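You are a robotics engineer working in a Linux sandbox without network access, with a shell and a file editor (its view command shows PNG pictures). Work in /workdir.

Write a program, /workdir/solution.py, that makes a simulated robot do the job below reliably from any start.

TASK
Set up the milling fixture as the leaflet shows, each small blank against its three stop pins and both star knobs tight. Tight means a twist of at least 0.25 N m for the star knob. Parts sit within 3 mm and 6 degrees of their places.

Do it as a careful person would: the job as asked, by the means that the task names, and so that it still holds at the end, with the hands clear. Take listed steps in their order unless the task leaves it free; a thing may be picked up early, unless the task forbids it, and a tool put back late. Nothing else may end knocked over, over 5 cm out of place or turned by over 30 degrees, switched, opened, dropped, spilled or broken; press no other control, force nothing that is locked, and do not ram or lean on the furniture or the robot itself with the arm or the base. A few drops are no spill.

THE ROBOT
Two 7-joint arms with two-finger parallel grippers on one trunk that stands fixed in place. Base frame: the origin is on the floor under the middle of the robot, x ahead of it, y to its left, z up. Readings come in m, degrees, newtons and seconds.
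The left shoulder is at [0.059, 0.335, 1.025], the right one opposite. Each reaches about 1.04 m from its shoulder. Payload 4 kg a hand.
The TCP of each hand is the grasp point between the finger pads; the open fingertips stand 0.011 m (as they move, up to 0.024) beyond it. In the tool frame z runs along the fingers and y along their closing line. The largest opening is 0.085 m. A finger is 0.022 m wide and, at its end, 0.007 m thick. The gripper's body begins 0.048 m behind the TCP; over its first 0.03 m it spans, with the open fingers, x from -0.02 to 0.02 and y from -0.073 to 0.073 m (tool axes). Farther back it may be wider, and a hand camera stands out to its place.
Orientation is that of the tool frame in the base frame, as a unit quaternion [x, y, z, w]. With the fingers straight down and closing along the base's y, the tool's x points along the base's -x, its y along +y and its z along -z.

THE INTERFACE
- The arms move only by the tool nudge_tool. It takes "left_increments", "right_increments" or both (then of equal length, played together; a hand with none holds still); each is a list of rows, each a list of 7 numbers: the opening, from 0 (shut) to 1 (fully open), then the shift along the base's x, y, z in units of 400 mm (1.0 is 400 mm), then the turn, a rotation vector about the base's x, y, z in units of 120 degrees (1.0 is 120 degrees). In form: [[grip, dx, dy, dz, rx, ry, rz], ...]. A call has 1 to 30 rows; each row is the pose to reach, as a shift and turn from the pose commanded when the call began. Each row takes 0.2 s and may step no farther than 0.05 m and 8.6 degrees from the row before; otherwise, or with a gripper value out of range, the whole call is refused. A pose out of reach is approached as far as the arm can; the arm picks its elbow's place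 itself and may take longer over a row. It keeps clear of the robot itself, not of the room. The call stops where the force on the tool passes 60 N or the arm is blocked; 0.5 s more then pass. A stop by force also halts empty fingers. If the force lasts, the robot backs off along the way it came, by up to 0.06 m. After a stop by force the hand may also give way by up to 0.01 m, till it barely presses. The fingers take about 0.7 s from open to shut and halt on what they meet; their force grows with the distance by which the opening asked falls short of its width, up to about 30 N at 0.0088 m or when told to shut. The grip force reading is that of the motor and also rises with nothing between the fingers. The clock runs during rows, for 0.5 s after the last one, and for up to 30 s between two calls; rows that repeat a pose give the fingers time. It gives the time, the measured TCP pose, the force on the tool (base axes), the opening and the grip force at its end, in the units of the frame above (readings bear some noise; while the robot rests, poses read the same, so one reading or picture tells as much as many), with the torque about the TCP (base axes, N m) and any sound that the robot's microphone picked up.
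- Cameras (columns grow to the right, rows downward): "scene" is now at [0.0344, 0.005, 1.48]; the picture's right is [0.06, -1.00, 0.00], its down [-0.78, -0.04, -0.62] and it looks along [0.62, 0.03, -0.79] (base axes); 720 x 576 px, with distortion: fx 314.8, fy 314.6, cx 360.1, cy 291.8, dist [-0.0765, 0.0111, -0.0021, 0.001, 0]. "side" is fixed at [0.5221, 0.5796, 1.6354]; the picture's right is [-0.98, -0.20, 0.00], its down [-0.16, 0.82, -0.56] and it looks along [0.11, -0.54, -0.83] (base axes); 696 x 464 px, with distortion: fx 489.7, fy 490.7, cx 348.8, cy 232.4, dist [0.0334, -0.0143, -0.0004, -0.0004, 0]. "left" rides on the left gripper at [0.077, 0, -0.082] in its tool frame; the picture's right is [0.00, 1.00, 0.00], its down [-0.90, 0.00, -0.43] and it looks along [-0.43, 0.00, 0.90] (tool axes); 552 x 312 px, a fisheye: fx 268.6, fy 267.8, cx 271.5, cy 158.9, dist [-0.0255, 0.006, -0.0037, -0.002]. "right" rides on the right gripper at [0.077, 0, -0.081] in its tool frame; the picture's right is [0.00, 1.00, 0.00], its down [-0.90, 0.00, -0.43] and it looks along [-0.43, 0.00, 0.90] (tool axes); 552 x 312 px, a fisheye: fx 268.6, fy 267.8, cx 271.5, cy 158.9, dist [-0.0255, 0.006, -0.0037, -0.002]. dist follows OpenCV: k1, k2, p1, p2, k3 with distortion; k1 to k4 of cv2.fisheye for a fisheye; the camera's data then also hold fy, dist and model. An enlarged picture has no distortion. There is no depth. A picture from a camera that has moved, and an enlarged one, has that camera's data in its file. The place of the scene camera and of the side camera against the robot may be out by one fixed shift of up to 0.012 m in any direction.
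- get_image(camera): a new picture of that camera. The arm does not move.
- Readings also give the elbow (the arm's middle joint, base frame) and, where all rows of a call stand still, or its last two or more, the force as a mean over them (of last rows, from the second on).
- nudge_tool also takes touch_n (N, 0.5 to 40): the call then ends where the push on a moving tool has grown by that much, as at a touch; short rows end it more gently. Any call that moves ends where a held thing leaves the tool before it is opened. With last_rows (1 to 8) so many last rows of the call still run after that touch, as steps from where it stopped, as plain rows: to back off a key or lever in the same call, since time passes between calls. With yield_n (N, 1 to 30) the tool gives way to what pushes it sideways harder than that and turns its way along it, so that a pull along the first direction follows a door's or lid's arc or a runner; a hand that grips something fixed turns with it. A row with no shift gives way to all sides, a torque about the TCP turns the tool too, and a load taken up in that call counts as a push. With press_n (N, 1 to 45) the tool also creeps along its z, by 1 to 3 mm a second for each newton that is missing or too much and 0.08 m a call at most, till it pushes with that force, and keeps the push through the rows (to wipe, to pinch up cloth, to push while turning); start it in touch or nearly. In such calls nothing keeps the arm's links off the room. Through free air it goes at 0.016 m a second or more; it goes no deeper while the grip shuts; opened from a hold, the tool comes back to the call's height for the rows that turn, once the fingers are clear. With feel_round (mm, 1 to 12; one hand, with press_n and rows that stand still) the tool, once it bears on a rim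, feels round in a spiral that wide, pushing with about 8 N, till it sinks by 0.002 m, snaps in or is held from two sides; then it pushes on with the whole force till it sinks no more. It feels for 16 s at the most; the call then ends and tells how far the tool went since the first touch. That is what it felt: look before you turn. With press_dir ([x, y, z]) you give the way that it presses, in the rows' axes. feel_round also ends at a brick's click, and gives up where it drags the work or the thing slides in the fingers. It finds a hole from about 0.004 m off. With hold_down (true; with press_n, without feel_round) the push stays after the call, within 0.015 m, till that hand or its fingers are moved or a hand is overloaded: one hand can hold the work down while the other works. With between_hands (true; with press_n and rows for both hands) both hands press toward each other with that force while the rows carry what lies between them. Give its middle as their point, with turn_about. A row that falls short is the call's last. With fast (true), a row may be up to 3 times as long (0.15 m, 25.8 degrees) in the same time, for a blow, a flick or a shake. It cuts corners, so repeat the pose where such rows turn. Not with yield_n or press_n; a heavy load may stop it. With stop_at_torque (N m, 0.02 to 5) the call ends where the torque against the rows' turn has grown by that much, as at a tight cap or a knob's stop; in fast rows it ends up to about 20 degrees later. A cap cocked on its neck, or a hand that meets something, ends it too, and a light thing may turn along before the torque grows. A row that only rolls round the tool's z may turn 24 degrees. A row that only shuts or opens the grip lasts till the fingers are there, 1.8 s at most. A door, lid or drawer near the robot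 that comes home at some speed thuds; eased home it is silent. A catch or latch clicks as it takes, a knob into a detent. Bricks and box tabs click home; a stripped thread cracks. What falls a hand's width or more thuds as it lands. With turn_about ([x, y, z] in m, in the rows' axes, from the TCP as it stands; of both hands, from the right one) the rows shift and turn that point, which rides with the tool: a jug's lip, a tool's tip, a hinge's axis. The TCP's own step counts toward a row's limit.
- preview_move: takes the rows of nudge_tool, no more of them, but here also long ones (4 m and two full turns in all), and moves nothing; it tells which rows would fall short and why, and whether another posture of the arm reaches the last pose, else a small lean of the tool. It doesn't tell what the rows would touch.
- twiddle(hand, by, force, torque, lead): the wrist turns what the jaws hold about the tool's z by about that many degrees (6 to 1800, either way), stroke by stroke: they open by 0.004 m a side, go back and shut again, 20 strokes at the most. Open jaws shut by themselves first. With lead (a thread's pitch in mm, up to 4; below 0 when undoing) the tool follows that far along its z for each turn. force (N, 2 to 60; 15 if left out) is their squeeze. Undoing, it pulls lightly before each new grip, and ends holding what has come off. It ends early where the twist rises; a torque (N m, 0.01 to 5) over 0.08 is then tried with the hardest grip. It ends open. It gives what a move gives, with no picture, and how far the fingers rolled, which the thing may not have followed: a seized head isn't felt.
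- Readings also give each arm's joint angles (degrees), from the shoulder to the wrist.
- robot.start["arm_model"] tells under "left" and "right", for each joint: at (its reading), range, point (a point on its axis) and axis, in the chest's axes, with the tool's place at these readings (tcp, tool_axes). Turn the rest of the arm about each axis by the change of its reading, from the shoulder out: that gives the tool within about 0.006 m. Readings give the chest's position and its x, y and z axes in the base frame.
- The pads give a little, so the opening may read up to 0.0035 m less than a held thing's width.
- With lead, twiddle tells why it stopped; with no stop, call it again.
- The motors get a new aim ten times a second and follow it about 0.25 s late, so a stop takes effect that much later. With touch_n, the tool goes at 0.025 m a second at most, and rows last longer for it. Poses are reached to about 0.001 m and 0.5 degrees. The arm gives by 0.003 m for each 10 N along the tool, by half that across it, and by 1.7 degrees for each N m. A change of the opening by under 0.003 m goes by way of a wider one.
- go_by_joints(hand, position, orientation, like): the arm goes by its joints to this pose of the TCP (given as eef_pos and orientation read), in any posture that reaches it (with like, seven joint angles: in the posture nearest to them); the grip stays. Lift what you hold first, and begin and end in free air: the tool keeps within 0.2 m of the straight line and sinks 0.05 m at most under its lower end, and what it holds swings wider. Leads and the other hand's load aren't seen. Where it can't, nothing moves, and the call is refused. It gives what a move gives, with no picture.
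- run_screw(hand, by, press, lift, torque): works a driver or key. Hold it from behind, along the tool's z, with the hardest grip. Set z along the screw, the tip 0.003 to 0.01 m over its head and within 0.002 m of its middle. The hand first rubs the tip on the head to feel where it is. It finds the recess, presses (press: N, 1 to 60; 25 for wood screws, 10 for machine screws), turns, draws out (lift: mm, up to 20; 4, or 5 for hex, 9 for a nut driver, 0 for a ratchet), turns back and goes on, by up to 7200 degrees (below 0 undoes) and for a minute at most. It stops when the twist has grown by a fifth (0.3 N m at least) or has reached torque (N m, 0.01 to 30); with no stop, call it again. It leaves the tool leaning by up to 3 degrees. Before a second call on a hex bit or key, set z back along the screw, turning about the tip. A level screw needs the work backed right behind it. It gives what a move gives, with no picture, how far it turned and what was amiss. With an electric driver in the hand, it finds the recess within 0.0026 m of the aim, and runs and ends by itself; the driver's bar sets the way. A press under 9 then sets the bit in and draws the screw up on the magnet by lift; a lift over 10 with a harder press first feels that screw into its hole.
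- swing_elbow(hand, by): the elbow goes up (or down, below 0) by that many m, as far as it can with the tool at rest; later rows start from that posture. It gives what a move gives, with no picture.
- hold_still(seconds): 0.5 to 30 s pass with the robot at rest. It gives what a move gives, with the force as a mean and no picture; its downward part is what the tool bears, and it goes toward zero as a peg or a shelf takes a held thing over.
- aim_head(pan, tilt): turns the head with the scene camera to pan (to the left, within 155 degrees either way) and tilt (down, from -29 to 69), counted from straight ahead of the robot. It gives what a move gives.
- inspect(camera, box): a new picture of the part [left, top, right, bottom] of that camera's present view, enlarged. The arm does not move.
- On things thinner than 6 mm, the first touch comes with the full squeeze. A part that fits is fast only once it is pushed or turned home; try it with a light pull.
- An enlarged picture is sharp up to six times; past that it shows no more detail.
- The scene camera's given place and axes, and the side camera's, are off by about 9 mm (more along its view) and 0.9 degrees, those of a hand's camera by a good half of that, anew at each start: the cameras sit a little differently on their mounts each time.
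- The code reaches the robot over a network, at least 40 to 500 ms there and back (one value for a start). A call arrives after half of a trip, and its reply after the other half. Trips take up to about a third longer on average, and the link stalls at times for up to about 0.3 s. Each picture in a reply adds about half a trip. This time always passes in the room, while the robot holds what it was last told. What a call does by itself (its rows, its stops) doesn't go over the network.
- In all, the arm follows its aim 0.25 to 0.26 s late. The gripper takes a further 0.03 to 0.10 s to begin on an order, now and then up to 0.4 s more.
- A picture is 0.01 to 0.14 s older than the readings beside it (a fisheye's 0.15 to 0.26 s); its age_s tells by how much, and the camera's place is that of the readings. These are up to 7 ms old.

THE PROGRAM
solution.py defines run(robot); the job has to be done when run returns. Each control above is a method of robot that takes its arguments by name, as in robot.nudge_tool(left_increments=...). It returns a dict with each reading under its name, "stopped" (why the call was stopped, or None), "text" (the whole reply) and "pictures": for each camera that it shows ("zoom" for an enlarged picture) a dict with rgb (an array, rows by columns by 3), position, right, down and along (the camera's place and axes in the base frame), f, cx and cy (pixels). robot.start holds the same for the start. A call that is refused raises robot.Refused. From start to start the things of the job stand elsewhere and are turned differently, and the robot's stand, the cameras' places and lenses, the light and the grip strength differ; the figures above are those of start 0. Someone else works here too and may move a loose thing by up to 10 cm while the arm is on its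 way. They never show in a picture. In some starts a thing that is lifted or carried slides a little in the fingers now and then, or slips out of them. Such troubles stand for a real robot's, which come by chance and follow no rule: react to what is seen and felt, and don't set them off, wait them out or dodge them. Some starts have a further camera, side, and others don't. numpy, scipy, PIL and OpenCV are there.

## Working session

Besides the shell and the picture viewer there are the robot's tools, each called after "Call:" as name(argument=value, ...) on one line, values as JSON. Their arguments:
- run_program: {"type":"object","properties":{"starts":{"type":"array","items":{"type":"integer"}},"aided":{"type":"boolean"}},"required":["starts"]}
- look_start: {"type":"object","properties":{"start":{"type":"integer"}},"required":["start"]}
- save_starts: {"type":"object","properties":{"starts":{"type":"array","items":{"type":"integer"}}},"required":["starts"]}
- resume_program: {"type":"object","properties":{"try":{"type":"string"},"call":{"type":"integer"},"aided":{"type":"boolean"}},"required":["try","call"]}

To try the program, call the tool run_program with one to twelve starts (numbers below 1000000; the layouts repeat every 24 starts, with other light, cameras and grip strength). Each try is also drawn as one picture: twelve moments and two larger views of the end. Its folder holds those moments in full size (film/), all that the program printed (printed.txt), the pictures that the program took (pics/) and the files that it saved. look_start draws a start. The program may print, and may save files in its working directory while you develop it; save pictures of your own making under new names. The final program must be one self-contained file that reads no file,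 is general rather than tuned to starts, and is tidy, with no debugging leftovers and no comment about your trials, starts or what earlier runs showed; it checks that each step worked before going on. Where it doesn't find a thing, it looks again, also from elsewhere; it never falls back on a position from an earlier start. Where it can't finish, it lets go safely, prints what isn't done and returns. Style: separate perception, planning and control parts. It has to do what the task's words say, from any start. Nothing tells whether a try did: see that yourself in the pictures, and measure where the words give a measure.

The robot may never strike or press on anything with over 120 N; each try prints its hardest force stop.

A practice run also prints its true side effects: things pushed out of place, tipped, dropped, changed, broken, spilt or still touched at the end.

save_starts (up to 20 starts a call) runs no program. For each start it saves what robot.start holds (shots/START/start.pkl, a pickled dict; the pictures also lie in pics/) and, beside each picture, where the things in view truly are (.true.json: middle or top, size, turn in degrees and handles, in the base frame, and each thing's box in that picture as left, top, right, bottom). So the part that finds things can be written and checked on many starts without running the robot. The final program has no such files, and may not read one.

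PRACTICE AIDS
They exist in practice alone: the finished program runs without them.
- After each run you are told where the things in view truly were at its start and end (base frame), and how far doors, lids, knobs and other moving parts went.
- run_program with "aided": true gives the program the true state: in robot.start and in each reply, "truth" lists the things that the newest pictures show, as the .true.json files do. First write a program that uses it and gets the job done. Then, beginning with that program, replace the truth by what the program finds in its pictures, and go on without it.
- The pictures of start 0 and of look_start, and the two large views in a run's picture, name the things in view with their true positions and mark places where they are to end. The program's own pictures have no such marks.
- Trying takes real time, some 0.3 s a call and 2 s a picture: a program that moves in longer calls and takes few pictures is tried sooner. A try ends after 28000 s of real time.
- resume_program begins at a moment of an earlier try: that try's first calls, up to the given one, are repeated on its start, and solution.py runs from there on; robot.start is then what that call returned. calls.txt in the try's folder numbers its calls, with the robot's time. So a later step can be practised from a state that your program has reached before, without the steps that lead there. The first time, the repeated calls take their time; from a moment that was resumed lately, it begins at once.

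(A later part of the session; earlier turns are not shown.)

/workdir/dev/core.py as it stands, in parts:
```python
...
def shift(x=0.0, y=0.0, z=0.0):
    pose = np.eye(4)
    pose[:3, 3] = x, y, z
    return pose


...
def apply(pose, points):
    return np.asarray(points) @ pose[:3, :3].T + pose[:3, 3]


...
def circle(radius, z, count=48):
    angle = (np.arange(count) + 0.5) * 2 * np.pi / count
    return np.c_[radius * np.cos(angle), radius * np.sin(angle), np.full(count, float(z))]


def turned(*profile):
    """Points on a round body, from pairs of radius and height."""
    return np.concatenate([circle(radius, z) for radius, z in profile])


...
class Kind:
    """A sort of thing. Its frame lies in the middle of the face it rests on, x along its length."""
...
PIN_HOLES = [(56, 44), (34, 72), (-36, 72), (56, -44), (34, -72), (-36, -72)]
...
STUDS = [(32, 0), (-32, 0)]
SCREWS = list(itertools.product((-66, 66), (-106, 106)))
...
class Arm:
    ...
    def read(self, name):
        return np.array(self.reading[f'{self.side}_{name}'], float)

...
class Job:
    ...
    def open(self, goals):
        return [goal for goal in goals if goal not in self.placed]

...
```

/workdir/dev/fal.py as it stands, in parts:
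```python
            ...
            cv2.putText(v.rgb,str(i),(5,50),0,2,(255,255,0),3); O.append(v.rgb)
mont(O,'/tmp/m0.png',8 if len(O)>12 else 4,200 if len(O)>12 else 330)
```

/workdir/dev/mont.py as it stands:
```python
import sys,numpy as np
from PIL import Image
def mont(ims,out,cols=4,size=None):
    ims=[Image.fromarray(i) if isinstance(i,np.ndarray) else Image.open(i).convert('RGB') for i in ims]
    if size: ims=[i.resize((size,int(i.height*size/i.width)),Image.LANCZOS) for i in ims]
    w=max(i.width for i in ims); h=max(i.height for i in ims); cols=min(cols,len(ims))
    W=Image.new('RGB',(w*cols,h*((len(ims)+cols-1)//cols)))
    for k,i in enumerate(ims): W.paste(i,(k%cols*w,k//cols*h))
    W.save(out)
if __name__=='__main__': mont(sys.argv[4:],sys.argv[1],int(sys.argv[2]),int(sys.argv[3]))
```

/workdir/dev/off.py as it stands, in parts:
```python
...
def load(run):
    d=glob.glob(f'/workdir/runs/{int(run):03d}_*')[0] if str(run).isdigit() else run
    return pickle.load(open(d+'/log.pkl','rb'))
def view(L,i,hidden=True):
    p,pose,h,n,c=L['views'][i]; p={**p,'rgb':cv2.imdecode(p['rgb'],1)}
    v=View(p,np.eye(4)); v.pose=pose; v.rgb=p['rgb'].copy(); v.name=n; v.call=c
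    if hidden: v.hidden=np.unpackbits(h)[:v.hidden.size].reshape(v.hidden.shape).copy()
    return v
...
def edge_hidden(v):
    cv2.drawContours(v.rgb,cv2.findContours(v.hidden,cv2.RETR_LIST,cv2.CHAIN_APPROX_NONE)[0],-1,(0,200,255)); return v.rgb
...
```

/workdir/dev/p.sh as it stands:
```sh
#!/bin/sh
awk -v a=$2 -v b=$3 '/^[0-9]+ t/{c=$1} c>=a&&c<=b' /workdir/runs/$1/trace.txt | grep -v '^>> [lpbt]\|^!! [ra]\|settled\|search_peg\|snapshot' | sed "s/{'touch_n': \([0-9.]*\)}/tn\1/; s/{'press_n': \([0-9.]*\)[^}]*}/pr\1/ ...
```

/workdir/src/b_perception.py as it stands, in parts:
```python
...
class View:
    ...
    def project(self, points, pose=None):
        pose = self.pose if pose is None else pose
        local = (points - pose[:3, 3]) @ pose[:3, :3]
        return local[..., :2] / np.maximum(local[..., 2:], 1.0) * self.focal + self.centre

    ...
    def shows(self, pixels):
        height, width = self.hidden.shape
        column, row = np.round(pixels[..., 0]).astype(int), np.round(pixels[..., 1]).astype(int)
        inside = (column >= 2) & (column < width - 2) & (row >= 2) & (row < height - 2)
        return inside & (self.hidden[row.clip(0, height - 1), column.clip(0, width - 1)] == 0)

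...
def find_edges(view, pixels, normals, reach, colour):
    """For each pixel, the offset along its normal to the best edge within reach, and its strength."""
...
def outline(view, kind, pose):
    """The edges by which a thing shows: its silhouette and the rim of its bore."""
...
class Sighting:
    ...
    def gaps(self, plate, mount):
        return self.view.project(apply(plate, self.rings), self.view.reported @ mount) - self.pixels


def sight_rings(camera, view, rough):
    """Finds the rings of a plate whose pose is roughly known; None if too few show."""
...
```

```bash
cd /workdir/dev; ./p.sh 021_start30 187 228 190 | grep -v "^>> \(take\|adv\|fit\|seat\|grip\|slide\)\|^!! [fsg]"; echo ...;  ./p.sh 021_start30 340 362 190 | grep "truth\|press_on\|locate"
```

```text
187 l n3 g0 d[0. 0. 8.] <706.0 -150.4 776.0 h-19.9 t22.1> F [ 1.1 -0.8 -1.1] T [0.02, 0.0, -0.01] w44.0/37 
 truth small blank [0.702, -0.149, 0.757] yaw -110.0 tilt 0 
## DROP row 7 of 14
188 l n20 g0 d[ 21. 231.8 57.7] <727.3 81.0 833.7 h-0.1 t22.1> F [-0.1 -0.2 -0.3] T [0.0, 0.04, 0.01] w0.0/28 q [25, 52, 1, 68, 11, 39, -31] 
 truth thick washer [0.566, 0.048, 0.754] yaw -100.0 tilt 0 
 truth small blank [0.617, 0.005, 0.767] yaw -107.0 tilt 14 
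!! bring Trouble a small blank slipped out of the fingers
189 l n16 g0 d[-227. 368.6 166.1] <500.3 449.1 1000.0 h14.9 t15.0> F [-0.3 0.3 0.6] T [-0.02, 0.02, -0.02] w0.0/28 q [-14, 12, 1, 103, 0, 49, 0] 
 survey (view35, view36) rack<566.0 -184.8 739.6 h91.6 t0.0> rack<626.9 274.4 739.6 h79.2 t0.0> star knob<562.0 -73.1 739.6 h-34.7 t0.0> star knob<570.1 136.1 739.6 h39.2 t0.0> bridge clamp<
 = locate view37 small blank<725.6 84.0 776.1 h-0.0 t0.0> 3.00 -> (<721.6 81.2 776.1 h-0.3 t0.0>, 0.26) 0.0s
 = locate view37 small blank<725.6 84.0 776.1 h-0.0 t0.0> 12.00 -> (<721.6 93.1 776.1 h0.2 t0.0>, 0.30) 0.2s
 = locate view37 small blank<725.6 -4.0 776.1 h-0.0 t0.0> 3.00 -> (<722.6 -2.2 776.1 h-4.1 t0.0>, 0.23) 0.0s
 = locate view37 small blank<725.6 -4.0 776.1 h-0.0 t0.0> 12.00 -> (<721.6 -15.0 776.1 h-0.5 t0.0>, 0.36) 0.2s
193 l n18 g54 d[ 114.4 -440.9 -197.1] <614.9 9.1 802.4 h-15.8 t14.9> F [ 0. -0.9 -0.6] T [-0.03, -0.01, -0.01] w54.5/0 q [29, 49, -5, 79, 13, 37, -26] 
 = locate view38 small blank<614.2 9.0 739.6 h164.0 t0.0> 7.00 -> (<612.8 9.3 739.6 h163.9 t0.0>, 0.56) 0.1s
195 l n9 g54 d[ -1.4 0.3 -34.9] tn5.0 <612.7 9.5 767.2 h-15.8 t14.9> F [-1. 0.1 0.5] T [0.03, 0.0, 0.0] w54.5/0 
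196 l n3 g0 d[0. 0. 0.] <612.4 9.2 768.5 h-16.1 t15.1> F [-0.3 -1. 1.3] T [0.04, -0.01, -0.03] w44.0/36 
 truth small blank [0.617, 0.008, 0.767] yaw -105.0 tilt 15 
197 l n3 g0 d[0. 0. 8.] <612.3 10.2 774.8 h-16.1 t15.1> F [ 0.7 0. -3. ] T [-0.03, -0.05, 0.01] w44.0/35 
 truth thick washer [0.563, 0.049, 0.754] yaw -98.0 tilt 0 
 truth small blank [0.617, 0.009, 0.774] yaw -105.0 tilt 15 
198 l n10 g0 d[109.8 72.2 58.1] <722.8 82.0 834.5 h0.1 t14.9> F [ 0.1 0.2 -3.1] T [0.03, -0.01, 0.0] w44.0/36 
 truth small blank [0.728, 0.082, 0.833] yaw -89.0 tilt 15 
199 l n3 g0 d[ 0. 0. -9.] tn4.0 <722.3 82.0 825.0 h0.1 t14.9> F [ 0.4 0.6 -2.5] T [0.03, -0.03, -0.01] w44.0/36 
 truth small blank [0.727, 0.082, 0.824] yaw -89.0 tilt 15 
200 l n11 g0 d[ 0. 0. -21.] tn3.0 <722.5 81.7 803.7 h0.1 t14.9> F [-0.1 -0.3 -2.3] T [-0.02, -0.01, 0.03] w44.0/36 
 truth small blank [0.728, 0.082, 0.803] yaw -89.0 tilt 15 
 = lower 775.14 (3.00, 6.00) -> -0.30 0.0s
201 l n8 g0 d[3. 2.6 0. ] <725.6 83.8 804.1 h0.1 t14.9> F [ 0.1 0.1 -2.3] T [0.01, -0.01, 0.04] w44.0/36 
 truth small blank [0.731, 0.084, 0.803] yaw -89.0 tilt 15 
202 l n4 g0 d[0.4 0.8 0. ] <726.7 85.0 803.9 h-0.5 t14.9> F [-0.1 -0.2 -2.5] T [0.0, 0.02, 0.0] w44.0/36 
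 truth P [0.689, 0.113, 0.773] yaw -59.0 tilt 3 
 truth small blank [0.731, 0.085, 0.803] yaw -90.0 tilt 15 
203 l n4 g0 d[-0.5 -0.2 0. ] <725.7 84.9 803.6 h0.1 t14.9> F [-0.1 0.2 -2.4] T [0.0, 0.04, 0.01] w44.0/36 
204 l n3 g51 d[0. 0. 0.] <725.8 84.9 803.5 h0.1 t14.9> F [-0. 0.1 -0.3] T [-0.02, -0.03, 0.0] w51.2/0 
 truth small blank [0.729, 0.085, 0.794] yaw -91.0 tilt 12 
205 l n5 g51 d[ 0. 0. 35.] <725.3 84.6 839.4 h0.1 t14.9> F [-0.3 -0.3 0.3] T [0.0, 0.01, 0.0] w51.2/0 
 = locate view39 small blank<725.6 84.0 776.1 h180.0 t0.0> 6.00 -> (<720.5 84.9 776.1 h179.0 t0.0>, 0.49) 0.1s
207 l n16 g51 d[-225.6 365.3 161.1] <500.5 449.9 1000.0 h15.1 t14.9> F [-0.3 0. 0. ] T [0.02, 0.01, 0.06] w51.2/0 q [-16, 12, -1, 102, 0, 49, 0] 
 survey (view40, view41) rack<566.0 -184.8 739.6 h91.6 t0.0> rack<626.9 274.4 739.6 h79.2 t0.0> star knob<562.0 -73.1 739.6 h-34.8 t0.0> star knob<570.2 136.1 739.6 h39.4 t0.0> bridge clamp<
 = locate view42 small blank<725.6 84.0 776.1 h-0.0 t0.0> 3.00 -> (<728.8 86.9 776.1 h0.7 t0.0>, 0.66) 0.0s
 = locate view42 small blank<725.6 -4.0 776.1 h-0.0 t0.0> 3.00 -> (<722.4 -2.2 776.1 h-4.0 t0.0>, 0.24) 0.0s
 = locate view42 small blank<725.6 -4.0 776.1 h-0.0 t0.0> 12.00 -> (<721.6 -15.0 776.1 h-0.5 t0.0>, 0.38) 0.2s
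211 l n17 g56 d[ 229. -363.1 -160.6] <728.9 87.0 839.4 h0.7 t15.1> F [ 0.1 -0.1 -0.1] T [0.0, 0.01, 0.0] w55.8/0 q [21, 55, -2, 57, 9, 53, -28] 
 = locate view43 small blank<728.8 86.9 776.1 h0.7 t0.0> 7.00 -> (<725.9 84.4 776.1 h-1.7 t0.0>, 0.49) 0.1s
213 l n17 g56 d[-229. 363.1 160.6] <499.6 449.5 999.5 h14.9 t15.2> F [-0.6 0.2 0.1] T [-0.03, 0.0, 0.0] w55.8/0 q [-15, 12, 0, 103, 0, 49, 1] 
 survey (view44, view45) rack<566.0 -184.8 739.6 h91.6 t0.0> rack<626.9 274.4 739.6 h79.2 t0.0> star knob<562.0 -73.1 739.6 h-34.6 t0.0> star knob<570.2 136.0 739.6 h39.5 t0.0> bridge clamp<
 = locate view46 small blank<725.6 84.0 776.1 h-0.0 t0.0> 3.00 -> (<728.8 86.8 776.1 h0.8 t0.0>, 0.68) 0.0s
 = locate view46 small blank<725.6 -4.0 776.1 h-0.0 t0.0> 3.00 -> (<722.5 -2.2 776.1 h-4.0 t0.0>, 0.23) 0.0s
 = locate view46 small blank<725.6 -4.0 776.1 h-0.0 t0.0> 12.00 -> (<721.6 -15.0 776.1 h-0.5 t0.0>, 0.38) 0.2s
217 l n17 g56 d[ 229.1 -363.1 -160.6] <729.4 86.9 839.4 h0.7 t14.9> F [-0.1 -0.3 0.1] T [-0.01, -0.01, -0.01] w55.8/0 q [21, 56, -2, 56, 10, 53, -28] 
 = locate view47 small blank<728.8 86.8 776.1 h0.8 t0.0> 7.00 -> (<726.0 84.2 776.1 h-1.7 t0.0>, 0.48) 0.1s
219 l n17 g56 d[-229.1 363.2 160.6] <500.6 449.4 1000.3 h14.7 t14.7> F [-0.7 0.4 0.5] T [0.01, -0.02, 0.0] w55.8/0 q [-16, 13, -1, 102, 0, 49, 0] 
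 survey (view48, view49) rack<566.0 -184.8 739.6 h91.6 t0.0> rack<626.9 274.4 739.6 h79.2 t0.0> star knob<562.0 -73.1 739.6 h-34.7 t0.0> star knob<570.2 136.0 739.6 h39.3 t0.0> bridge clamp<
 = locate view50 small blank<725.6 84.0 776.1 h-0.0 t0.0> 3.00 -> (<728.8 86.9 776.1 h0.7 t0.0>, 0.66) 0.0s
 = locate view50 small blank<725.6 -4.0 776.1 h-0.0 t0.0> 3.00 -> (<722.6 -2.2 776.1 h-4.0 t0.0>, 0.23) 0.0s
 = locate view50 small blank<725.6 -4.0 776.1 h-0.0 t0.0> 12.00 -> (<721.6 -15.0 776.1 h-0.5 t0.0>, 0.37) 0.2s
223 l n17 g56 d[ 229. -363.1 -160.7] <728.4 86.8 838.6 h0.8 t14.9> F [ 0.4 0.1 -0.1] T [0.0, 0.02, 0.0] w55.8/0 q [21, 56, -3, 57, 10, 53, -28] 
 = locate view51 small blank<728.8 86.9 776.1 h0.7 t0.0> 7.00 -> (<726.1 84.3 776.1 h-1.7 t0.0>, 0.47) 0.1s
225 l n17 g56 d[-229. 363.2 160.7] <499.3 449.7 999.6 h14.9 t15.0> F [-0.5 0.3 0.1] T [-0.01, 0.0, 0.0] w55.8/0 q [-17, 12, -1, 103, 0, 49, 0] 
 survey (view52, view53) rack<566.0 -184.8 739.6 h91.6 t0.0> rack<626.9 274.4 739.6 h79.1 t0.0> star knob<562.0 -73.1 739.6 h-34.6 t0.0> star knob<570.2 136.1 739.6 h39.5 t0.0> bridge clamp<
 = locate view54 small blank<725.6 84.0 776.1 h-0.0 t0.0> 3.00 -> (<728.7 86.9 776.1 h0.7 t0.0>, 0.65) 0.0s
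 = locate view54 small blank<725.6 -4.0 776.1 h-0.0 t0.0> 3.00 -> (<722.6 -2.2 776.1 h-4.0 t0.0>, 0.23) 0.0s
 = locate view54 small blank<725.6 -4.0 776.1 h-0.0 t0.0> 12.00 -> (<721.6 -15.0 776.1 h-0.5 t0.0>, 0.37) 0.2s

...
 truth small blank [0.724, -0.005, 0.786] yaw -90.0 tilt 0 
 = locate view86 small blank<725.6 -4.0 776.1 h180.0 t0.0> 6.00 -> (<724.5 -5.8 776.1 h-179.6 t0.0>, 0.72) 0.1s
 = press_on_pins small blank<724.5 -5.8 776.1 h-179.6 t0.0> <725.6 40.0 764.6 h-0.0 t0.0> -> [ 2. 1.5 -1. ] 0.0s
 = locate view87 small blank<724.5 -5.8 776.1 h-179.6 t0.0> 7.00 -> (<725.0 -6.0 776.1 h-179.7 t0.0>, 0.74) 0.1s
 truth P [0.759, -0.031, 0.773] yaw -80.0 tilt 3 
 truth small blank [0.725, -0.003, 0.786] yaw -89.0 tilt 1 
 truth P [0.781, -0.005, 0.775] yaw -79.0 tilt 2 
 truth small blank [0.725, -0.005, 0.786] yaw -90.0 tilt 1 
 = locate view88 small blank<725.6 -4.0 776.1 h180.0 t0.0> 6.00 -> (<725.5 -4.1 776.1 h177.8 t0.0>, 0.75) 0.1s
 = press_on_pins small blank<725.5 -4.1 776.1 h177.8 t0.0> <725.6 40.0 764.6 h-0.0 t0.0> -> [ 1.4 -0. -1.3] 0.0s
 = locate view89 small blank<725.5 -4.1 776.1 h177.8 t0.0> 7.00 -> (<725.1 -3.9 776.1 h177.8 t0.0>, 0.75) 0.1s
 truth P [0.782, -0.004, 0.773] yaw -79.0 tilt 3 
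 = locate view90 small blank<725.6 -4.0 776.1 h180.0 t0.0> 6.00 -> (<726.2 -5.1 776.1 h-179.9 t0.0>, 0.72) 0.1s
 = press_on_pins small blank<726.2 -5.1 776.1 h-179.9 t0.0> <725.6 40.0 764.6 h-0.0 t0.0> -> [1.2 1. 0.6] 0.0s
 = locate view93 small blank<725.6 -4.0 776.1 h-0.0 t0.0> 3.00 -> (<727.0 -4.6 776.1 h-0.1 t0.0>, 0.99) 0.0s
```

```bash
cd /workdir/dev; awk '/^[0-9]+ t/{c=$1} /truth small blank|DROP/&&c>356{print c,$0}' ../runs/021_start30/trace.txt | cut -c1-100; for d in ../runs/015* ../runs/019* ../runs/021*; do echo -n "${d:8}: "; grep -h "= press_on_pins" $d/trace.txt | sed 's/.*-> //; s/ 0.0s//' | tr '\n' ' '; echo; done; ./p.sh 021_start30 331 352 190 | grep -v "^>> \(take\|adv\|fit\|seat\|grip\)\|^!! [fsg]"
```

```text
381 ## DROP row 10 of 18
382       truth small blank [0.726, -0.003, 0.786] yaw -93.0 tilt 0 
417 ## DROP row 1 of 18
581 ## DROP row 0 of 12
015_start0: 
015_start10: 
015_start11: 
015_start27: 
015_start28: 
015_start3: 
015_start4: 
015_start7: 
019_start11: 
019_start2: 
019_start5: [1.2 0.7 0.4] [1.4 0.7 0.6] 
019_start6: [1.7 1.2 0.9] [ 0.8  0.7 -0.2] [1.6 0.5 0.3] 
019_start7: [1.7 0.8 0.6] [1.6 0.8 0.1] 
019_start9: 
021_start24: 
021_start25: [ 1.  -0.1 -0.3] [1.3 0.6 0.5] [1.4 0.9 0.8] 
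021_start26: [1.6 1.5 0.7] [1.8 1.5 1. ] [1.3 1.3 0.6] 
021_start29: [1.1 0.7 0.5] 
021_start30: [ 0.2  0.2 -2.4] [ 1.5  0.7 -0.3] [ 0.4  0.2 -1. ] [1.5 0.7 0.5] [2.1 1.8 1.1] [ 2.   1.5 -1. ] [ 1.4 -0.  -1.3] [1.2 1.  0.6] 
021_start33: [1.  0.2 0.1] [2.  1.3 1.1] [1.9 1.8 0.7] [ 1.6  1.5 -1.1] [2.8 2.  1.6] 
332 l n4 g51 d[ 0.5 -0.7 0.7] <726.4 -5.5 839.5 h0.5 t14.9> F [0.2 0.2 0.2] T [-0.04, 0.0, 0.03] w51.4/0 
 = locate view85 small blank<726.6 -6.0 776.1 h-179.8 t0.0> 7.00 -> (<726.7 -5.7 776.1 h-179.8 t0.0>, 0.82) 0.1s
334 l n9 g51 d[ 0.2 0.2 -35. ] tn5.0 <727.2 -5.5 804.1 h0.5 t14.9> F [ 0.5 -0.4 0.1] T [0.01, -0.02, -0.01] w51.4/0 
335 l n3 g0 d[0. 0. 0.] <726.6 -6.3 805.2 h0.5 t14.9> F [-1.1 2.7 1.2] T [0.2, -0.14, -0.11] w43.9/36 
 truth P [0.759, -0.033, 0.774] yaw -55.0 tilt 6 
 truth P [0.781, -0.003, 0.775] yaw -79.0 tilt 3 
 truth P [0.689, -0.034, 0.774] yaw 11.0 tilt 7 
 truth small blank [0.724, -0.006, 0.786] yaw -89.0 tilt 1 
>> slide <726.4 -4.8 776.1 h180.0 t0.0>
336 l n5 g0 d[-0.3 1. 0. ] <727.4 -5.5 804.8 h-0.1 t15.3> F [ 0.7 -1. 1.6] T [-0.01, -0.08, -0.05] w43.9/35 
 truth P [0.689, -0.033, 0.773] yaw 11.0 tilt 4 
 truth small blank [0.725, -0.006, 0.786] yaw -90.0 tilt 0 
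337 l n5 g0 d[-1.1 0.6 0. ] <725.9 -3.7 805.1 h-0.1 t15.3> F [ 1.2 -0.2 2.8] T [-0.02, -0.06, -0.01] w43.9/36 
 truth small blank [0.724, -0.004, 0.786] yaw -90.0 tilt 0 
338 l n4 g0 d[ 0.1 -1. 0. ] <725.9 -3.8 805.1 h-0.0 t15.3> F [-0.4 1.2 3.6] T [-0.02, -0.1, -0.03] w43.9/36 
339 l n4 g0 d[ 0.1 -0.9 0. ] <726.1 -4.1 805.1 h-0.0 t15.3> F [-0.6 1.4 3.5] T [0.02, -0.1, 0.02] w43.9/35 
340 l n4 g0 d[-0. -0.7 0. ] <726.5 -5.4 804.8 h-0.0 t15.3> F [-0.3 1.7 3.1] T [0.03, -0.06, 0.04] w43.9/36 
 truth small blank [0.724, -0.005, 0.786] yaw -90.0 tilt 0 
341 l n3 g51 d[0. 0. 0.] <725.8 -6.7 803.9 h-0.0 t14.8> F [0.1 0.3 0.4] T [0.01, -0.02, -0.03] w51.9/0 
342 l n5 g51 d[ 0. 0. 35.] <725.8 -7.0 839.8 h0.1 t14.9> F [-0.3 0.3 0.4] T [0.03, 0.0, -0.04] w51.9/0 
 = locate view86 small blank<725.6 -4.0 776.1 h180.0 t0.0> 6.00 -> (<724.5 -5.8 776.1 h-179.6 t0.0>, 0.72) 0.1s
 = press_on_pins small blank<724.5 -5.8 776.1 h-179.6 t0.0> <725.6 40.0 764.6 h-0.0 t0.0> -> [ 2. 1.5 -1. ] 0.0s
344 l n4 g51 d[-1.1 1. -0. ] <724.9 -6.2 839.1 h0.5 t14.9> F [-0.2 0.1 0.1] T [-0.01, 0.04, 0.01] w51.9/0 
 = locate view87 small blank<724.5 -5.8 776.1 h-179.6 t0.0> 7.00 -> (<725.0 -6.0 776.1 h-179.7 t0.0>, 0.74) 0.1s
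346 l n9 g51 d[ 0.4 -0.1 -35. ] tn5.0 <725.0 -6.1 804.3 h0.5 t14.9> F [ 0.5 -0.5 0.4] T [0.0, 0.01, -0.02] w51.9/0 
347 l n3 g0 d[0. 0. 0.] <725.7 -3.0 804.6 h0.6 t15.0> F [-0.2 2.1 1. ] T [-0.28, 0.19, -0.03] w43.9/36 
 truth P [0.759, -0.031, 0.773] yaw -80.0 tilt 3 
 truth small blank [0.725, -0.003, 0.786] yaw -89.0 tilt 1 
>> slide <726.4 -4.8 776.1 h180.0 t0.0>
348 l n6 g0 d[ 1.2 -1.7 0. ] <726.8 -4.9 804.4 h-0.4 t15.1> F [-0.7 5.5 2.5] T [0.27, -0.4, -0.18] w43.9/37 
 truth P [0.781, -0.005, 0.775] yaw -79.0 tilt 2 
 truth small blank [0.725, -0.005, 0.786] yaw -90.0 tilt 1 
349 l n3 g51 d[0. 0. 0.] <726.4 -4.4 804.5 h-0.3 t15.3> F [-0.1 0.2 0.1] T [0.02, 0.01, 0.01] w50.3/0 
350 l n5 g51 d[ 0. 0. 35.] <726.2 -7.2 839.7 h-0.5 t15.1> F [0. 0.3 0.1] T [0.05, 0.03, -0.01] w50.3/0 
 = locate view88 small blank<725.6 -4.0 776.1 h180.0 t0.0> 6.00 -> (<725.5 -4.1 776.1 h177.8 t0.0>, 0.75) 0.1s
 = press_on_pins small blank<725.5 -4.1 776.1 h177.8 t0.0> <725.6 40.0 764.6 h-0.0 t0.0> -> [ 1.4 -0. -1.3] 0.0s
352 l n4 g51 d[-0.7 2.7 -0.1] <725.6 -4.7 839.2 h-2.4 t15.1> F [ 0.1 -0.1 0. ] T [0.01, 0.02, 0.01] w50.3/0 
 = locate view89 small blank<725.5 -4.1 776.1 h177.8 t0.0> 7.00 -> (<725.1 -3.9 776.1 h177.8 t0.0>, 0.75) 0.1s
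```

```bash
cd /workdir/dev; ./p.sh 021_start33 208 281 170 | grep -v "^>> \(take\|adv\|fit\|seat\|grip\)\|^!! [fsg]\|survey\|= lower" | sed 's/= locate view[0-9]* small blank<[^>]*>/loc/; s/= press_on_pins .*->/press/; s/small blank/BL/'
```

```text
208 r n3 g0 d[0. 0. 8.] <846.0 -168.9 777.2 h-7.9 t22.2> F [-0.7 0.4 -2.2] T [0.0, 0.01, -0.02] w44.3/43 
 truth BL [0.842, -0.168, 0.758] yaw -98.0 tilt 0 
## DROP row 0 of 11
209 r n17 g0 d[-119. 166.3 57.7] <726.5 -3.3 835.2 h-0.0 t22.1> F [ 0.2 -0.1 -0.1] T [0.02, 0.0, 0.0] w0.2/34 q [32, 57, 5, 57, 9, 46, -35] 
!! bring Trouble a BL slipped out of the fingers
210 r n18 g0 d[-226.5 -447.6 165.5] <500.3 -452.1 1001.3 h-15.0 t15.1> F [-0.5 -0.3 0.2] T [0.01, 0.0, 0.04] w0.2/33 q [-11, 12, 5, 103, -2, 49, 2] 
 loc 3.00 -> (<726.0 83.3 776.4 h-0.3 t0.0>, 1.00) 0.0s
 loc 3.00 -> (<721.2 -4.8 776.4 h-0.1 t0.0>, 0.35) 0.0s
 loc 12.00 -> (<721.2 -16.4 776.4 h-0.4 t0.0>, 0.38) 0.2s
214 r n16 g60 d[ 346. 281.3 -196.6] <848.3 -167.1 802.6 h-7.9 t22.1> F [0.5 0.3 0.1] T [0.0, 0.0, 0.0] w59.5/0 q [16, 69, 7, 36, 2, 54, -24] 
 loc 7.00 -> (<842.0 -169.0 739.9 h172.1 t0.0>, 1.00) 0.1s
216 r n9 g60 d[ -0.8 -0.7 -34.9] tn5.0 <845.6 -169.5 768.2 h-7.9 t22.1> F [-0.1 -0.8 -0.1] T [-0.04, -0.02, 0.02] w59.5/0 
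217 r n3 g0 d[0. 0. 0.] <845.4 -169.3 768.3 h-7.9 t22.1> F [-0.1 0.1 0.2] T [0.03, -0.13, 0.0] w44.0/44 
 truth BL [0.842, -0.169, 0.75] yaw -98.0 tilt 0 
218 r n3 g0 d[0. 0. 8.] <844.1 -169.7 775.8 h-7.9 t22.0> F [-0.1 0.7 -1.9] T [0.02, -0.01, -0.01] w44.0/43 
219 r n11 g0 d[-119.5 167.2 57.4] <726.1 -2.8 834.1 h-0.2 t22.0> F [-0.1 -0. -2.9] T [0.01, -0.03, -0.01] w44.0/43 
 truth BL [0.722, -0.003, 0.816] yaw -91.0 tilt 0 
220 r n3 g0 d[ 0. 0. -9.] tn4.0 <726.1 -2.8 824.9 h-0.2 t22.0> F [ 0.1 0.6 -2.5] T [-0.02, -0.02, -0.02] w44.0/43 
 truth BL [0.723, -0.003, 0.807] yaw -91.0 tilt 0 
221 r n11 g0 d[ 0. 0. -21.1] tn3.0 <726.0 -2.5 804.3 h-0.2 t22.1> F [ 0.3 0.5 -1.6] T [0.02, -0.02, -0.04] w44.0/43 
 truth BL [0.723, -0.002, 0.786] yaw -91.0 tilt 0 
>> slide <725.8 -5.6 776.4 h-179.9 t0.0>
222 r n7 g0 d[ 2.7 -2.7 0. ] <728.6 -4.8 804.4 h-0.2 t22.1> F [-0.2 0.4 -0.6] T [0.01, -0.04, 0.0] w44.0/44 
 truth P [0.759, -0.033, 0.773] yaw -60.0 tilt 3 
 truth BL [0.725, -0.005, 0.786] yaw -91.0 tilt 0 
223 r n4 g0 d[ 0.5 -0.7 0. ] <728.5 -5.5 804.1 h0.3 t22.0> F [-0.2 0.9 0.1] T [0.0, -0.02, 0.01] w44.0/43 
 truth P [0.689, -0.033, 0.773] yaw -15.0 tilt 4 
 truth P [0.759, -0.033, 0.773] yaw -60.0 tilt 5 
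224 r n4 g0 d[ 0.6 -0.1 0. ] <728.6 -5.6 804.1 h0.3 t22.0> F [-0.2 0.9 -0.1] T [0.03, 0.06, 0.01] w44.0/44 
 truth BL [0.725, -0.006, 0.786] yaw -90.0 tilt 0 
225 r n4 g0 d[ 0.5 -0. 0. ] <729.0 -5.6 804.3 h-0.1 t22.1> F [-0.8 0.6 0.2] T [0.0, 0.01, 0.02] w44.0/43 
 truth P [0.689, -0.033, 0.773] yaw -15.0 tilt 2 
 truth BL [0.726, -0.005, 0.786] yaw -91.0 tilt 0 
226 r n3 g51 d[0. 0. 0.] <729.9 -5.9 804.0 h-0.1 t22.1> F [0. 0.4 0. ] T [-0.06, 0.0, -0.03] w51.2/0 
227 r n5 g51 d[ 0. 0. 35.] <730.5 -5.3 838.0 h-0.1 t22.1> F [-0.2 -0.1 0.1] T [-0.01, -0.01, -0.03] w51.2/0 
 loc 6.00 -> (<726.0 -6.4 776.4 h179.5 t0.0>, 0.88) 0.1s
 press [2. 1.3 1.1] 0.0s
229 r n4 g51 d[-0.2 -0.8 1.2] <729.8 -6.3 840.0 h-0.5 t22.0> F [-0.1 0.3 0.2] T [-0.01, 0.01, -0.01] w51.2/0 
 loc 7.00 -> (<725.8 -6.1 776.4 h179.7 t0.0>, 0.86) 0.1s
231 r n9 g51 d[ -0.2 0.3 -35. ] tn5.0 <728.8 -7.1 804.8 h-0.0 t22.0> F [0.7 0.4 0.1] T [-0.01, -0.03, 0.01] w51.2/0 
232 r n2 g51 d[0.6 0.8 0.2] <729.8 -6.3 805.1 h-0.2 t22.0> F [ 0.5 -1. 0.5] T [-0.01, 0.0, 0.0] w51.2/0 
233 r n3 g0 d[0. 0. 0.] <729.7 -5.4 805.4 h-0.4 t22.3> F [-1.2 1.7 1.1] T [0.02, -0.1, 0.0] w43.8/44 
>> slide <725.8 -5.6 776.4 h-179.9 t0.0>
234 r n4 g0 d[-0.1 -0.2 0. ] <730.0 -5.5 805.4 h-0.4 t22.1> F [-0.3 0.9 1.7] T [0.04, -0.15, 0.03] w43.8/43 
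 truth BL [0.726, -0.006, 0.786] yaw -90.0 tilt 1 
235 r n4 g0 d[-0.3 -0.1 0. ] <730.0 -5.6 805.4 h0.2 t22.1> F [-0.2 0.4 0.6] T [0.01, -0.1, -0.01] w43.8/43 
 truth B [0.755, 0.0, 0.764] yaw -119.0 tilt 0 
236 r n3 g51 d[0. 0. 0.] <730.0 -5.6 805.3 h0.2 t22.1> F [-0.2 0.2 -0.2] T [0.0, 0.01, -0.01] w51.0/0 
237 r n5 g51 d[ 0. 0. 35.] <728.6 -5.4 840.0 h0.2 t22.1> F [-0.2 -0.1 0.2] T [0.01, -0.02, -0.01] w51.0/0 
 loc 6.00 -> (<725.7 -6.6 776.4 h-179.8 t0.0>, 0.83) 0.1s
 press [1.9 1.8 0.7] 0.0s
239 r n4 g51 d[-0.1 -1. -0.2] <729.4 -6.9 840.1 h0.2 t21.7> F [-0.3 -0.1 0.2] T [0.02, 0.01, 0.01] w51.0/0 
 loc 7.00 -> (<725.6 -6.6 776.4 h-179.8 t0.0>, 0.88) 0.1s
241 r n9 g51 d[ -0.1 0.1 -35. ] tn5.0 <729.1 -6.8 804.6 h0.2 t21.6> F [ 0.5 0.2 -1. ] T [-0.01, -0.01, 0.0] w51.0/0 
242 r n3 g0 d[0. 0. 0.] <729.2 -4.0 805.9 h0.3 t21.9> F [-0.2 2.6 0.6] T [-0.39, 0.03, -0.21] w43.9/43 
 truth P [0.757, -0.032, 0.774] yaw -79.0 tilt 6 
 truth BL [0.725, -0.004, 0.786] yaw -90.0 tilt 1 
>> slide <725.8 -5.6 776.4 h-179.9 t0.0>
243 r n5 g0 d[ 0.2 -1.4 0. ] <729.8 -6.7 806.5 h0.1 t22.0> F [-0.8 4.8 1.5] T [0.09, 0.01, -0.05] w43.9/42 
 truth P [0.689, -0.034, 0.774] yaw -10.0 tilt 8 
 truth P [0.759, -0.034, 0.774] yaw -79.0 tilt 7 
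 truth BL [0.725, -0.007, 0.786] yaw -90.0 tilt 2 
244 r n4 g0 d[-0.4 0.8 0. ] <729.9 -6.6 806.5 h0.1 t22.1> F [-0.7 3. 1.1] T [0.08, -0.03, -0.03] w43.9/42 
 truth BL [0.725, -0.006, 0.786] yaw -90.0 tilt 2 
245 r n4 g0 d[-0.5 0.8 0. ] <730.1 -6.5 806.5 h-0.3 t22.1> F [-0.4 1.3 1.8] T [0.01, 0.0, 0.01] w43.9/43 
 truth P [0.689, -0.034, 0.774] yaw -11.0 tilt 6 
246 r n5 g0 d[-0.7 0.7 0. ] <728.6 -4.1 806.5 h0.1 t22.0> F [0.6 1.3 2.3] T [-0.21, 0.0, -0.09] w43.9/43 
 truth BL [0.723, -0.004, 0.787] yaw -90.0 tilt 2 
247 r n5 g0 d[ 0.6 -1.3 0. ] <728.6 -5.3 806.2 h0.2 t22.1> F [0.3 1.5 2.6] T [0.09, -0.15, 0.02] w43.9/42 
 truth BL [0.724, -0.005, 0.786] yaw -90.0 tilt 2 
248 r n3 g51 d[0. 0. 0.] <729.6 -6.7 804.8 h-0.1 t22.0> F [0.1 0.1 0.6] T [0.01, 0.0, -0.02] w51.4/0 
 truth BL [0.724, -0.006, 0.786] yaw -90.0 tilt 0 
249 r n5 g51 d[ 0. 0. 35.] <728.3 -6.5 840.2 h-0.1 t22.0> F [ 0.3 -0.1 0.1] T [-0.01, 0.01, -0.01] w51.4/0 
 loc 6.00 -> (<723.8 -6.3 776.4 h180.0 t0.0>, 0.89) 0.1s
 press [ 1.6 1.5 -1.1] 0.0s
251 r n4 g51 d[-1.2 0.5 -0.1] <727.9 -6.8 839.9 h-0.1 t22.0> F [-0.1 0.1 -0.2] T [0.0, 0.02, 0.02] w51.4/0 
 loc 7.00 -> (<723.8 -6.3 776.4 h180.0 t0.0>, 0.89) 0.1s
253 r n9 g51 d[ -0.1 0.1 -35. ] tn5.0 <727.1 -6.9 805.1 h-0.1 t22.0> F [-1.1 0.4 0.1] T [0.01, 0.0, -0.02] w51.4/0 
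254 r n3 g0 d[0. 0. 0.] <728.1 -6.6 806.7 h0.1 t22.1> F [-0.1 2.9 1. ] T [0.01, -0.11, 0.09] w44.0/42 
 truth P [0.687, -0.036, 0.778] yaw 10.0 tilt 16 
>> slide <725.8 -5.6 776.4 h-179.9 t0.0>
255 r n5 g0 d[1.6 1. 0. ] <729.0 -5.9 806.7 h0.1 t22.2> F [-1.7 -0.2 4.4] T [0.01, -0.14, 0.02] w44.0/42 
256 r n4 g0 d[0.9 0.4 0. ] <729.8 -5.9 806.6 h0.1 t22.2> F [-1.8 -0.5 3.9] T [-0.02, -0.14, -0.02] w44.0/42 
 truth P [0.782, -0.004, 0.773] yaw -56.0 tilt 5 
 truth BL [0.727, -0.006, 0.786] yaw -89.0 tilt 1 
257 r n4 g0 d[0.2 0.5 0. ] <730.0 -5.9 806.6 h0.1 t22.2> F [-1.5 -0.5 3.7] T [0.01, -0.13, 0.01] w44.0/43 
258 r n4 g0 d[0. 0.5 0. ] <730.0 -5.8 806.6 h0.5 t22.3> F [-1.3 -1.2 4.3] T [-0.04, -0.11, 0.01] w44.0/42 
259 r n4 g0 d[-0. 0.4 0. ] <730.1 -5.7 806.6 h0.5 t22.3> F [-1.2 -1.2 4.2] T [-0.09, -0.07, -0.03] w44.0/43 
260 r n3 g51 d[0. 0. 0.] <729.9 -5.8 806.6 h0.3 t22.3> F [ 0.1 0.1 -0. ] T [0.02, 0.02, 0.01] w51.7/0 
261 r n5 g51 d[ 0. 0. 35.] <730.0 -4.6 839.5 h0.3 t21.8> F [-0.1 -0.1 0.2] T [0.03, -0.01, 0.03] w51.7/0 
 loc 6.00 -> (<727.0 -6.9 776.4 h-178.9 t0.0>, 0.87) 0.1s
 press [2.8 2. 1.6] 0.0s
263 r n19 g51 d[-230.1 -445.9 159.8] <498.5 -449.7 999.4 h-14.9 t14.9> F [ 0. -0.3 0.3] T [-0.02, -0.01, -0.01] w51.7/0 q [-7, 12, 10, 103, -3, 49, 4] 
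 loc 3.00 -> (<726.8 -6.8 776.4 h1.0 t0.0>, 0.99) 0.0s
>> do_step [2]
267 l n12 g40 d[ 208.1 -102.7 -201.9] <708.1 346.9 798.6 h1.6 t28.9> F [ 0.6 -0.3 -0.2] T [-0.02, -0.02, -0.01] w40.3/0 
 = locate view51 bridge clamp<715.7 347.3 739.9 h1.6 t0.0> 7.00 -> (<714.4 346.2 739.9 h1.6 t0.0>, 0.83) 0.1s
269 l n8 g40 d[ -1.3 -1. -29.1] tn5.0 <706.1 346.4 769.8 h1.6 t28.9> F [0.4 0.5 0.5] T [0.01, -0.02, -0.01] w40.3/0 
270 l n2 g40 d[ 0.5 -0.3 -0.7] <706.2 345.7 768.5 h1.6 t28.9> F [ 0.6 0.8 -0.6] T [0.0, 0.0, 0.0] w40.3/0 
271 l n3 g0 d[0. 0. 0.] <707.5 345.6 768.8 h1.6 t28.9> F [ 0.1 0.1 -0.3] T [0.0, 0.02, 0.0] w23.8/44 
272 l n3 g0 d[0. 0. 8.] <706.8 346.2 775.7 h1.6 t28.9> F [-0.2 0.1 -1.6] T [0.01, 0.01, 0.01] w23.8/43 
 truth bridge clamp [0.714, 0.347, 0.754] yaw 1.0 tilt 0 
273 l n18 g0 d[ 49.9 -299.6 87.5] <756.6 47.0 863.6 h-90.0 t29.0> F [-0. 0.1 -0.9] T [-0.03, 0.02, -0.01] w23.8/44 q [4, 73, -37, 24, 8, 78, 74] 
 truth bridge clamp [0.757, 0.039, 0.842] yaw -90.0 tilt 0 
274 l n3 g0 d[ 0. -0.1 -9. ] tn4.0 <756.5 46.0 854.4 h-90.0 t29.0> F [-0.5 -0.1 -0.7] T [-0.01, 0.01, 0.01] w23.8/44 
 truth bridge clamp [0.756, 0.038, 0.833] yaw -90.0 tilt 0 
>> insert 796.13
275 l n14 g0 d[ 0. 0. -29.4] tn5.0 <757.1 46.8 824.7 h-90.0 t28.9> F [-0.6 2.8 0.6] T [0.06, 0.01, 0.0] w23.8/44 q [3, 75, -37, 27, 8, 74, 75] 
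 truth bridge clamp [0.757, 0.039, 0.803] yaw -90.0 tilt 0 
276 l n3 g31 d[0. 0. 0.] <757.1 45.7 824.6 h-90.0 t28.9> F [-0.2 0.3 0.1] T [-0.03, -0.01, -0.04] w30.3/0 
277 l n5 g31 d[ 0. 0. 29.] <757.7 46.0 855.2 h-90.0 t29.0> F [0.2 0.5 0.4] T [-0.03, 0.04, 0.02] w30.3/0 
278 l n19 g31 d[-257. 403.9 145.6] <499.8 449.9 999.8 h15.1 t15.2> F [-0.4 0.4 0.1] T [0.03, -0.03, -0.02] w30.3/0 q [-19, 12, -4, 103, 1, 49, 0] 
279 r n14 g40 d[ 287.2 170.5 -202. ] <786.8 -278.3 799.2 h-32.6 t21.7> F [ 0.4 0.5 -0.1] T [-0.03, -0.02, 0.01] w40.5/0 q [18, 60, 19, 59, -3, 45, -41] 
 = locate view52 bridge clamp<791.2 -282.1 739.9 h147.5 t0.0> 7.00 -> (<789.0 -281.9 739.9 h147.3 t0.0>, 0.79) 0.1s
281 r n8 g40 d[ -2.2 0.1 -29.2] tn5.0 <785.6 -278.5 768.4 h-32.6 t21.6> F [ 0.6 -0.1 -1. ] T [0.0, -0.01, 0.01] w40.5/0 
```

```bash
cd /workdir/dev; grep -h "6.00 ->" ../runs/021_start33/trace.txt ../runs/021_start25/trace.txt| cut -c1-30; python3 - <<'E'
from off import *
import re
O=[]
for r in ('021_start33','021_start25'):
    L=load('../runs/'+r); ids=[int(x) for x in re.findall(r'locate view(\d+) small blank\S+ \S+ \S+ \S+ \S+ 6.00',open(f'../runs/{r}/trace.txt').read())]
    for i in (ids[0],ids[1],ids[-1]):
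        v=view(L,i); P=L['plate']
        for h in PIN_HOLES:
            for c in (circle(4.2,28.5),circle(8.35,0)):
                for u in v.project(apply(P@shift(*h),c[::2])): cv2.circle(v.rgb,tuple(np.round(u).astype(int).tolist()),1,(255,0,0),-1)
        O.append(edge_hidden(v))
mont(O,'/tmp/m0.png',3,520)
E
```

```text
  = locate view35 small blank<
  = locate view41 small blank<
  = locate view43 small blank<
  = locate view45 small blank<
  = locate view47 small blank<
  = locate view62 small blank<
  = locate view64 small blank<
  = locate view66 small blank<
```

View /tmp/m0.png

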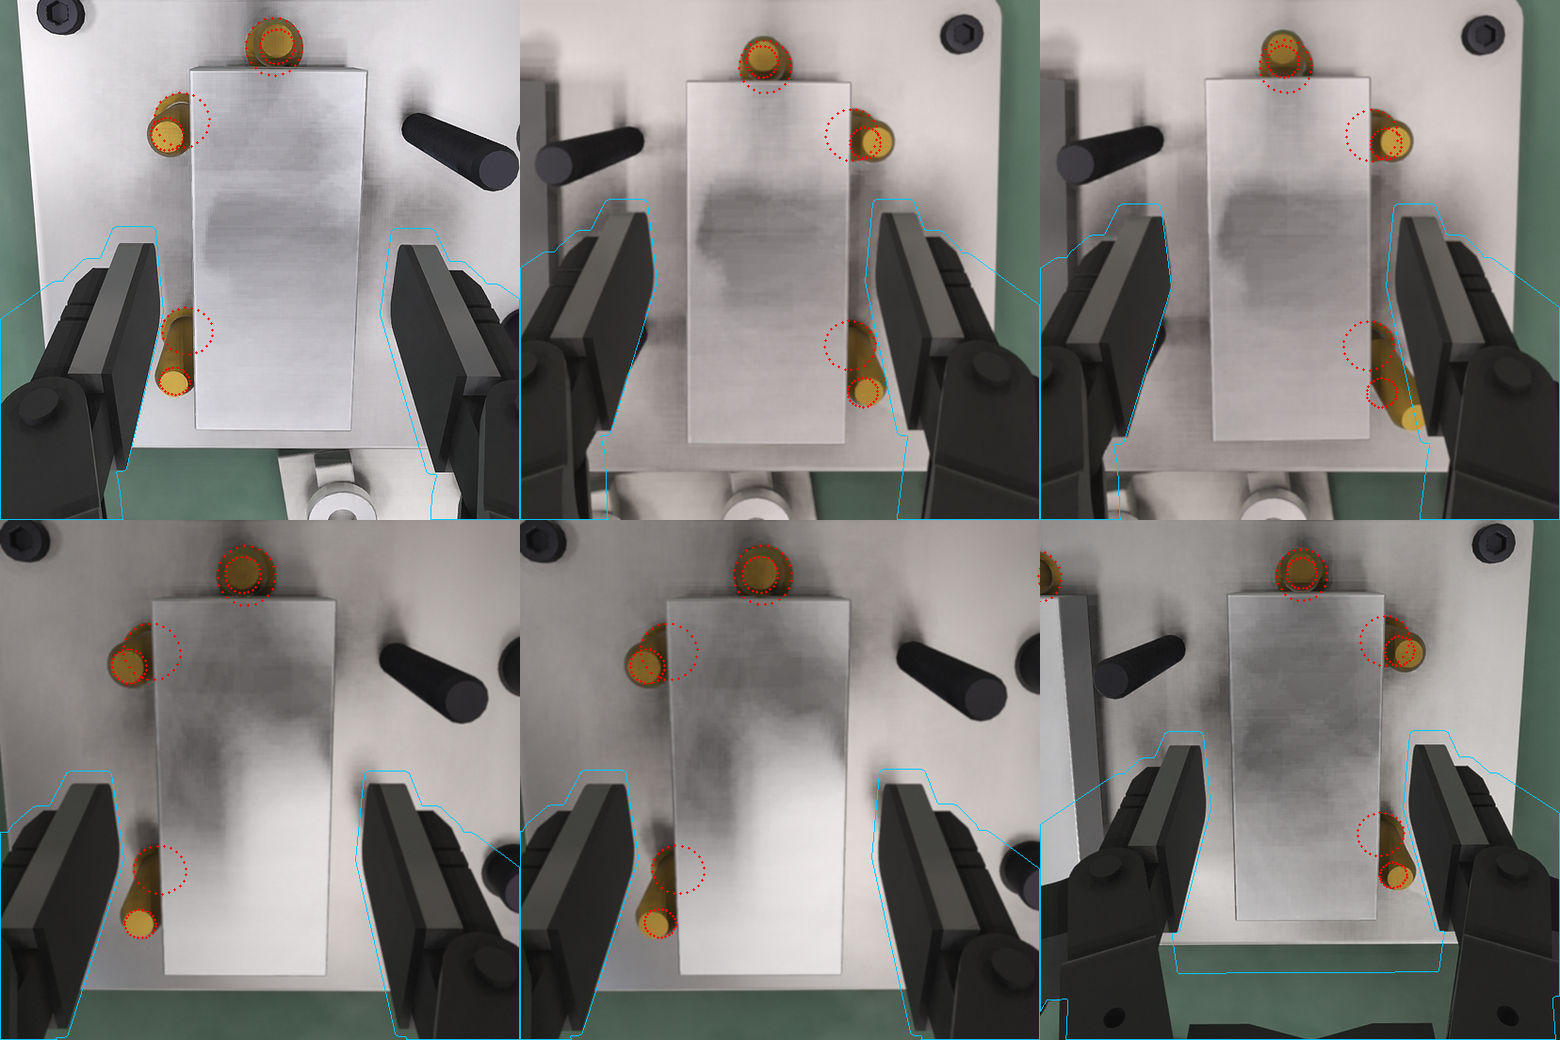

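```bash
cd /workdir/dev; python3 - <<'E'
from off import *
import re
from scipy.optimize import least_squares
# model check on calibration views
for r in ('021_start33','021_start25','019_start5'):
    L=load('../runs/'+r); P=L['plate']; V=[]
    for i in range(2,14):
        v=view(L,i); v.pose=v.reported; s=sight_rings(v.name,v,P); m=L['mounts'][v.name]
        x=least_squares(lambda x:s.gaps(shift(*x)@P,m).ravel(),[0,0]).x; v.pose=shift(*-x)@v.reported@m; V.append((v,x))
    print(r,'per-view shift std',np.std([x for _,x in V],0))
    for name,places,x0 in (('stud',STUDS,[5,58,5,0,0]),('screw',SCREWS,[6.5,6,6.5,0,0])):
        x=np.array(x0,float)
        for it in range(3):
            D=[]
            for v,_ in V:
                for at in places:
                    k=Kind('a',10,10,x[1],5,'black',period=0,hull=turned((x[0],0),(x[2],x[1]))); pose=P@shift(*(at+np.sign(at)*x[3:]))
                    pts,n=outline(v,k,pose); px=v.project(apply(pose,pts))
                    if v.shows(px).all():
                        o,s=find_edges(v,px,n,4,'black'); D.append((v,at,pts,n,px+o[:,None]*n,x.copy()))
            def mis(y):
                R=[]
                for v,at,pts,n,e,x in D:
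                    t=pts[:,2:]/x[1]; q=np.c_[pts[:,:2]*((1-t)*y[0]+t*y[2])/((1-t)*x[0]+t*x[2]),t*y[1]]
                    R.append(((v.project(apply(P@shift(*(at+np.sign(at)*y[3:])),q))-e)*n).sum(1))
                return np.concatenate(R)
            F=least_squares(mis,x,loss='cauchy',f_scale=.5); x=F.x
        print(name,x,np.median(abs(F.fun)))
E
```

```text
021_start33 per-view shift std [0.18 0.23]
stud [ 4.74 57.35  4.81  0.    0.  ] 0.25637266627671845
screw [ 5.97  5.15  6.01 -0.04 -0.08] 0.2572373773127976
021_start25 per-view shift std [0.25 0.24]
stud [ 4.71 57.42  4.71  0.02  0.  ] 0.25134211027500075
screw [5.98 5.22 6.03 0.03 0.01] 0.25373612664213974
019_start5 per-view shift std [0.27 0.33]
stud [ 4.71 57.49  4.8  -0.01  0.  ] 0.24730483577268045
screw [ 5.99  5.08  6.01 -0.03 -0.05] 0.24579739521192362
```

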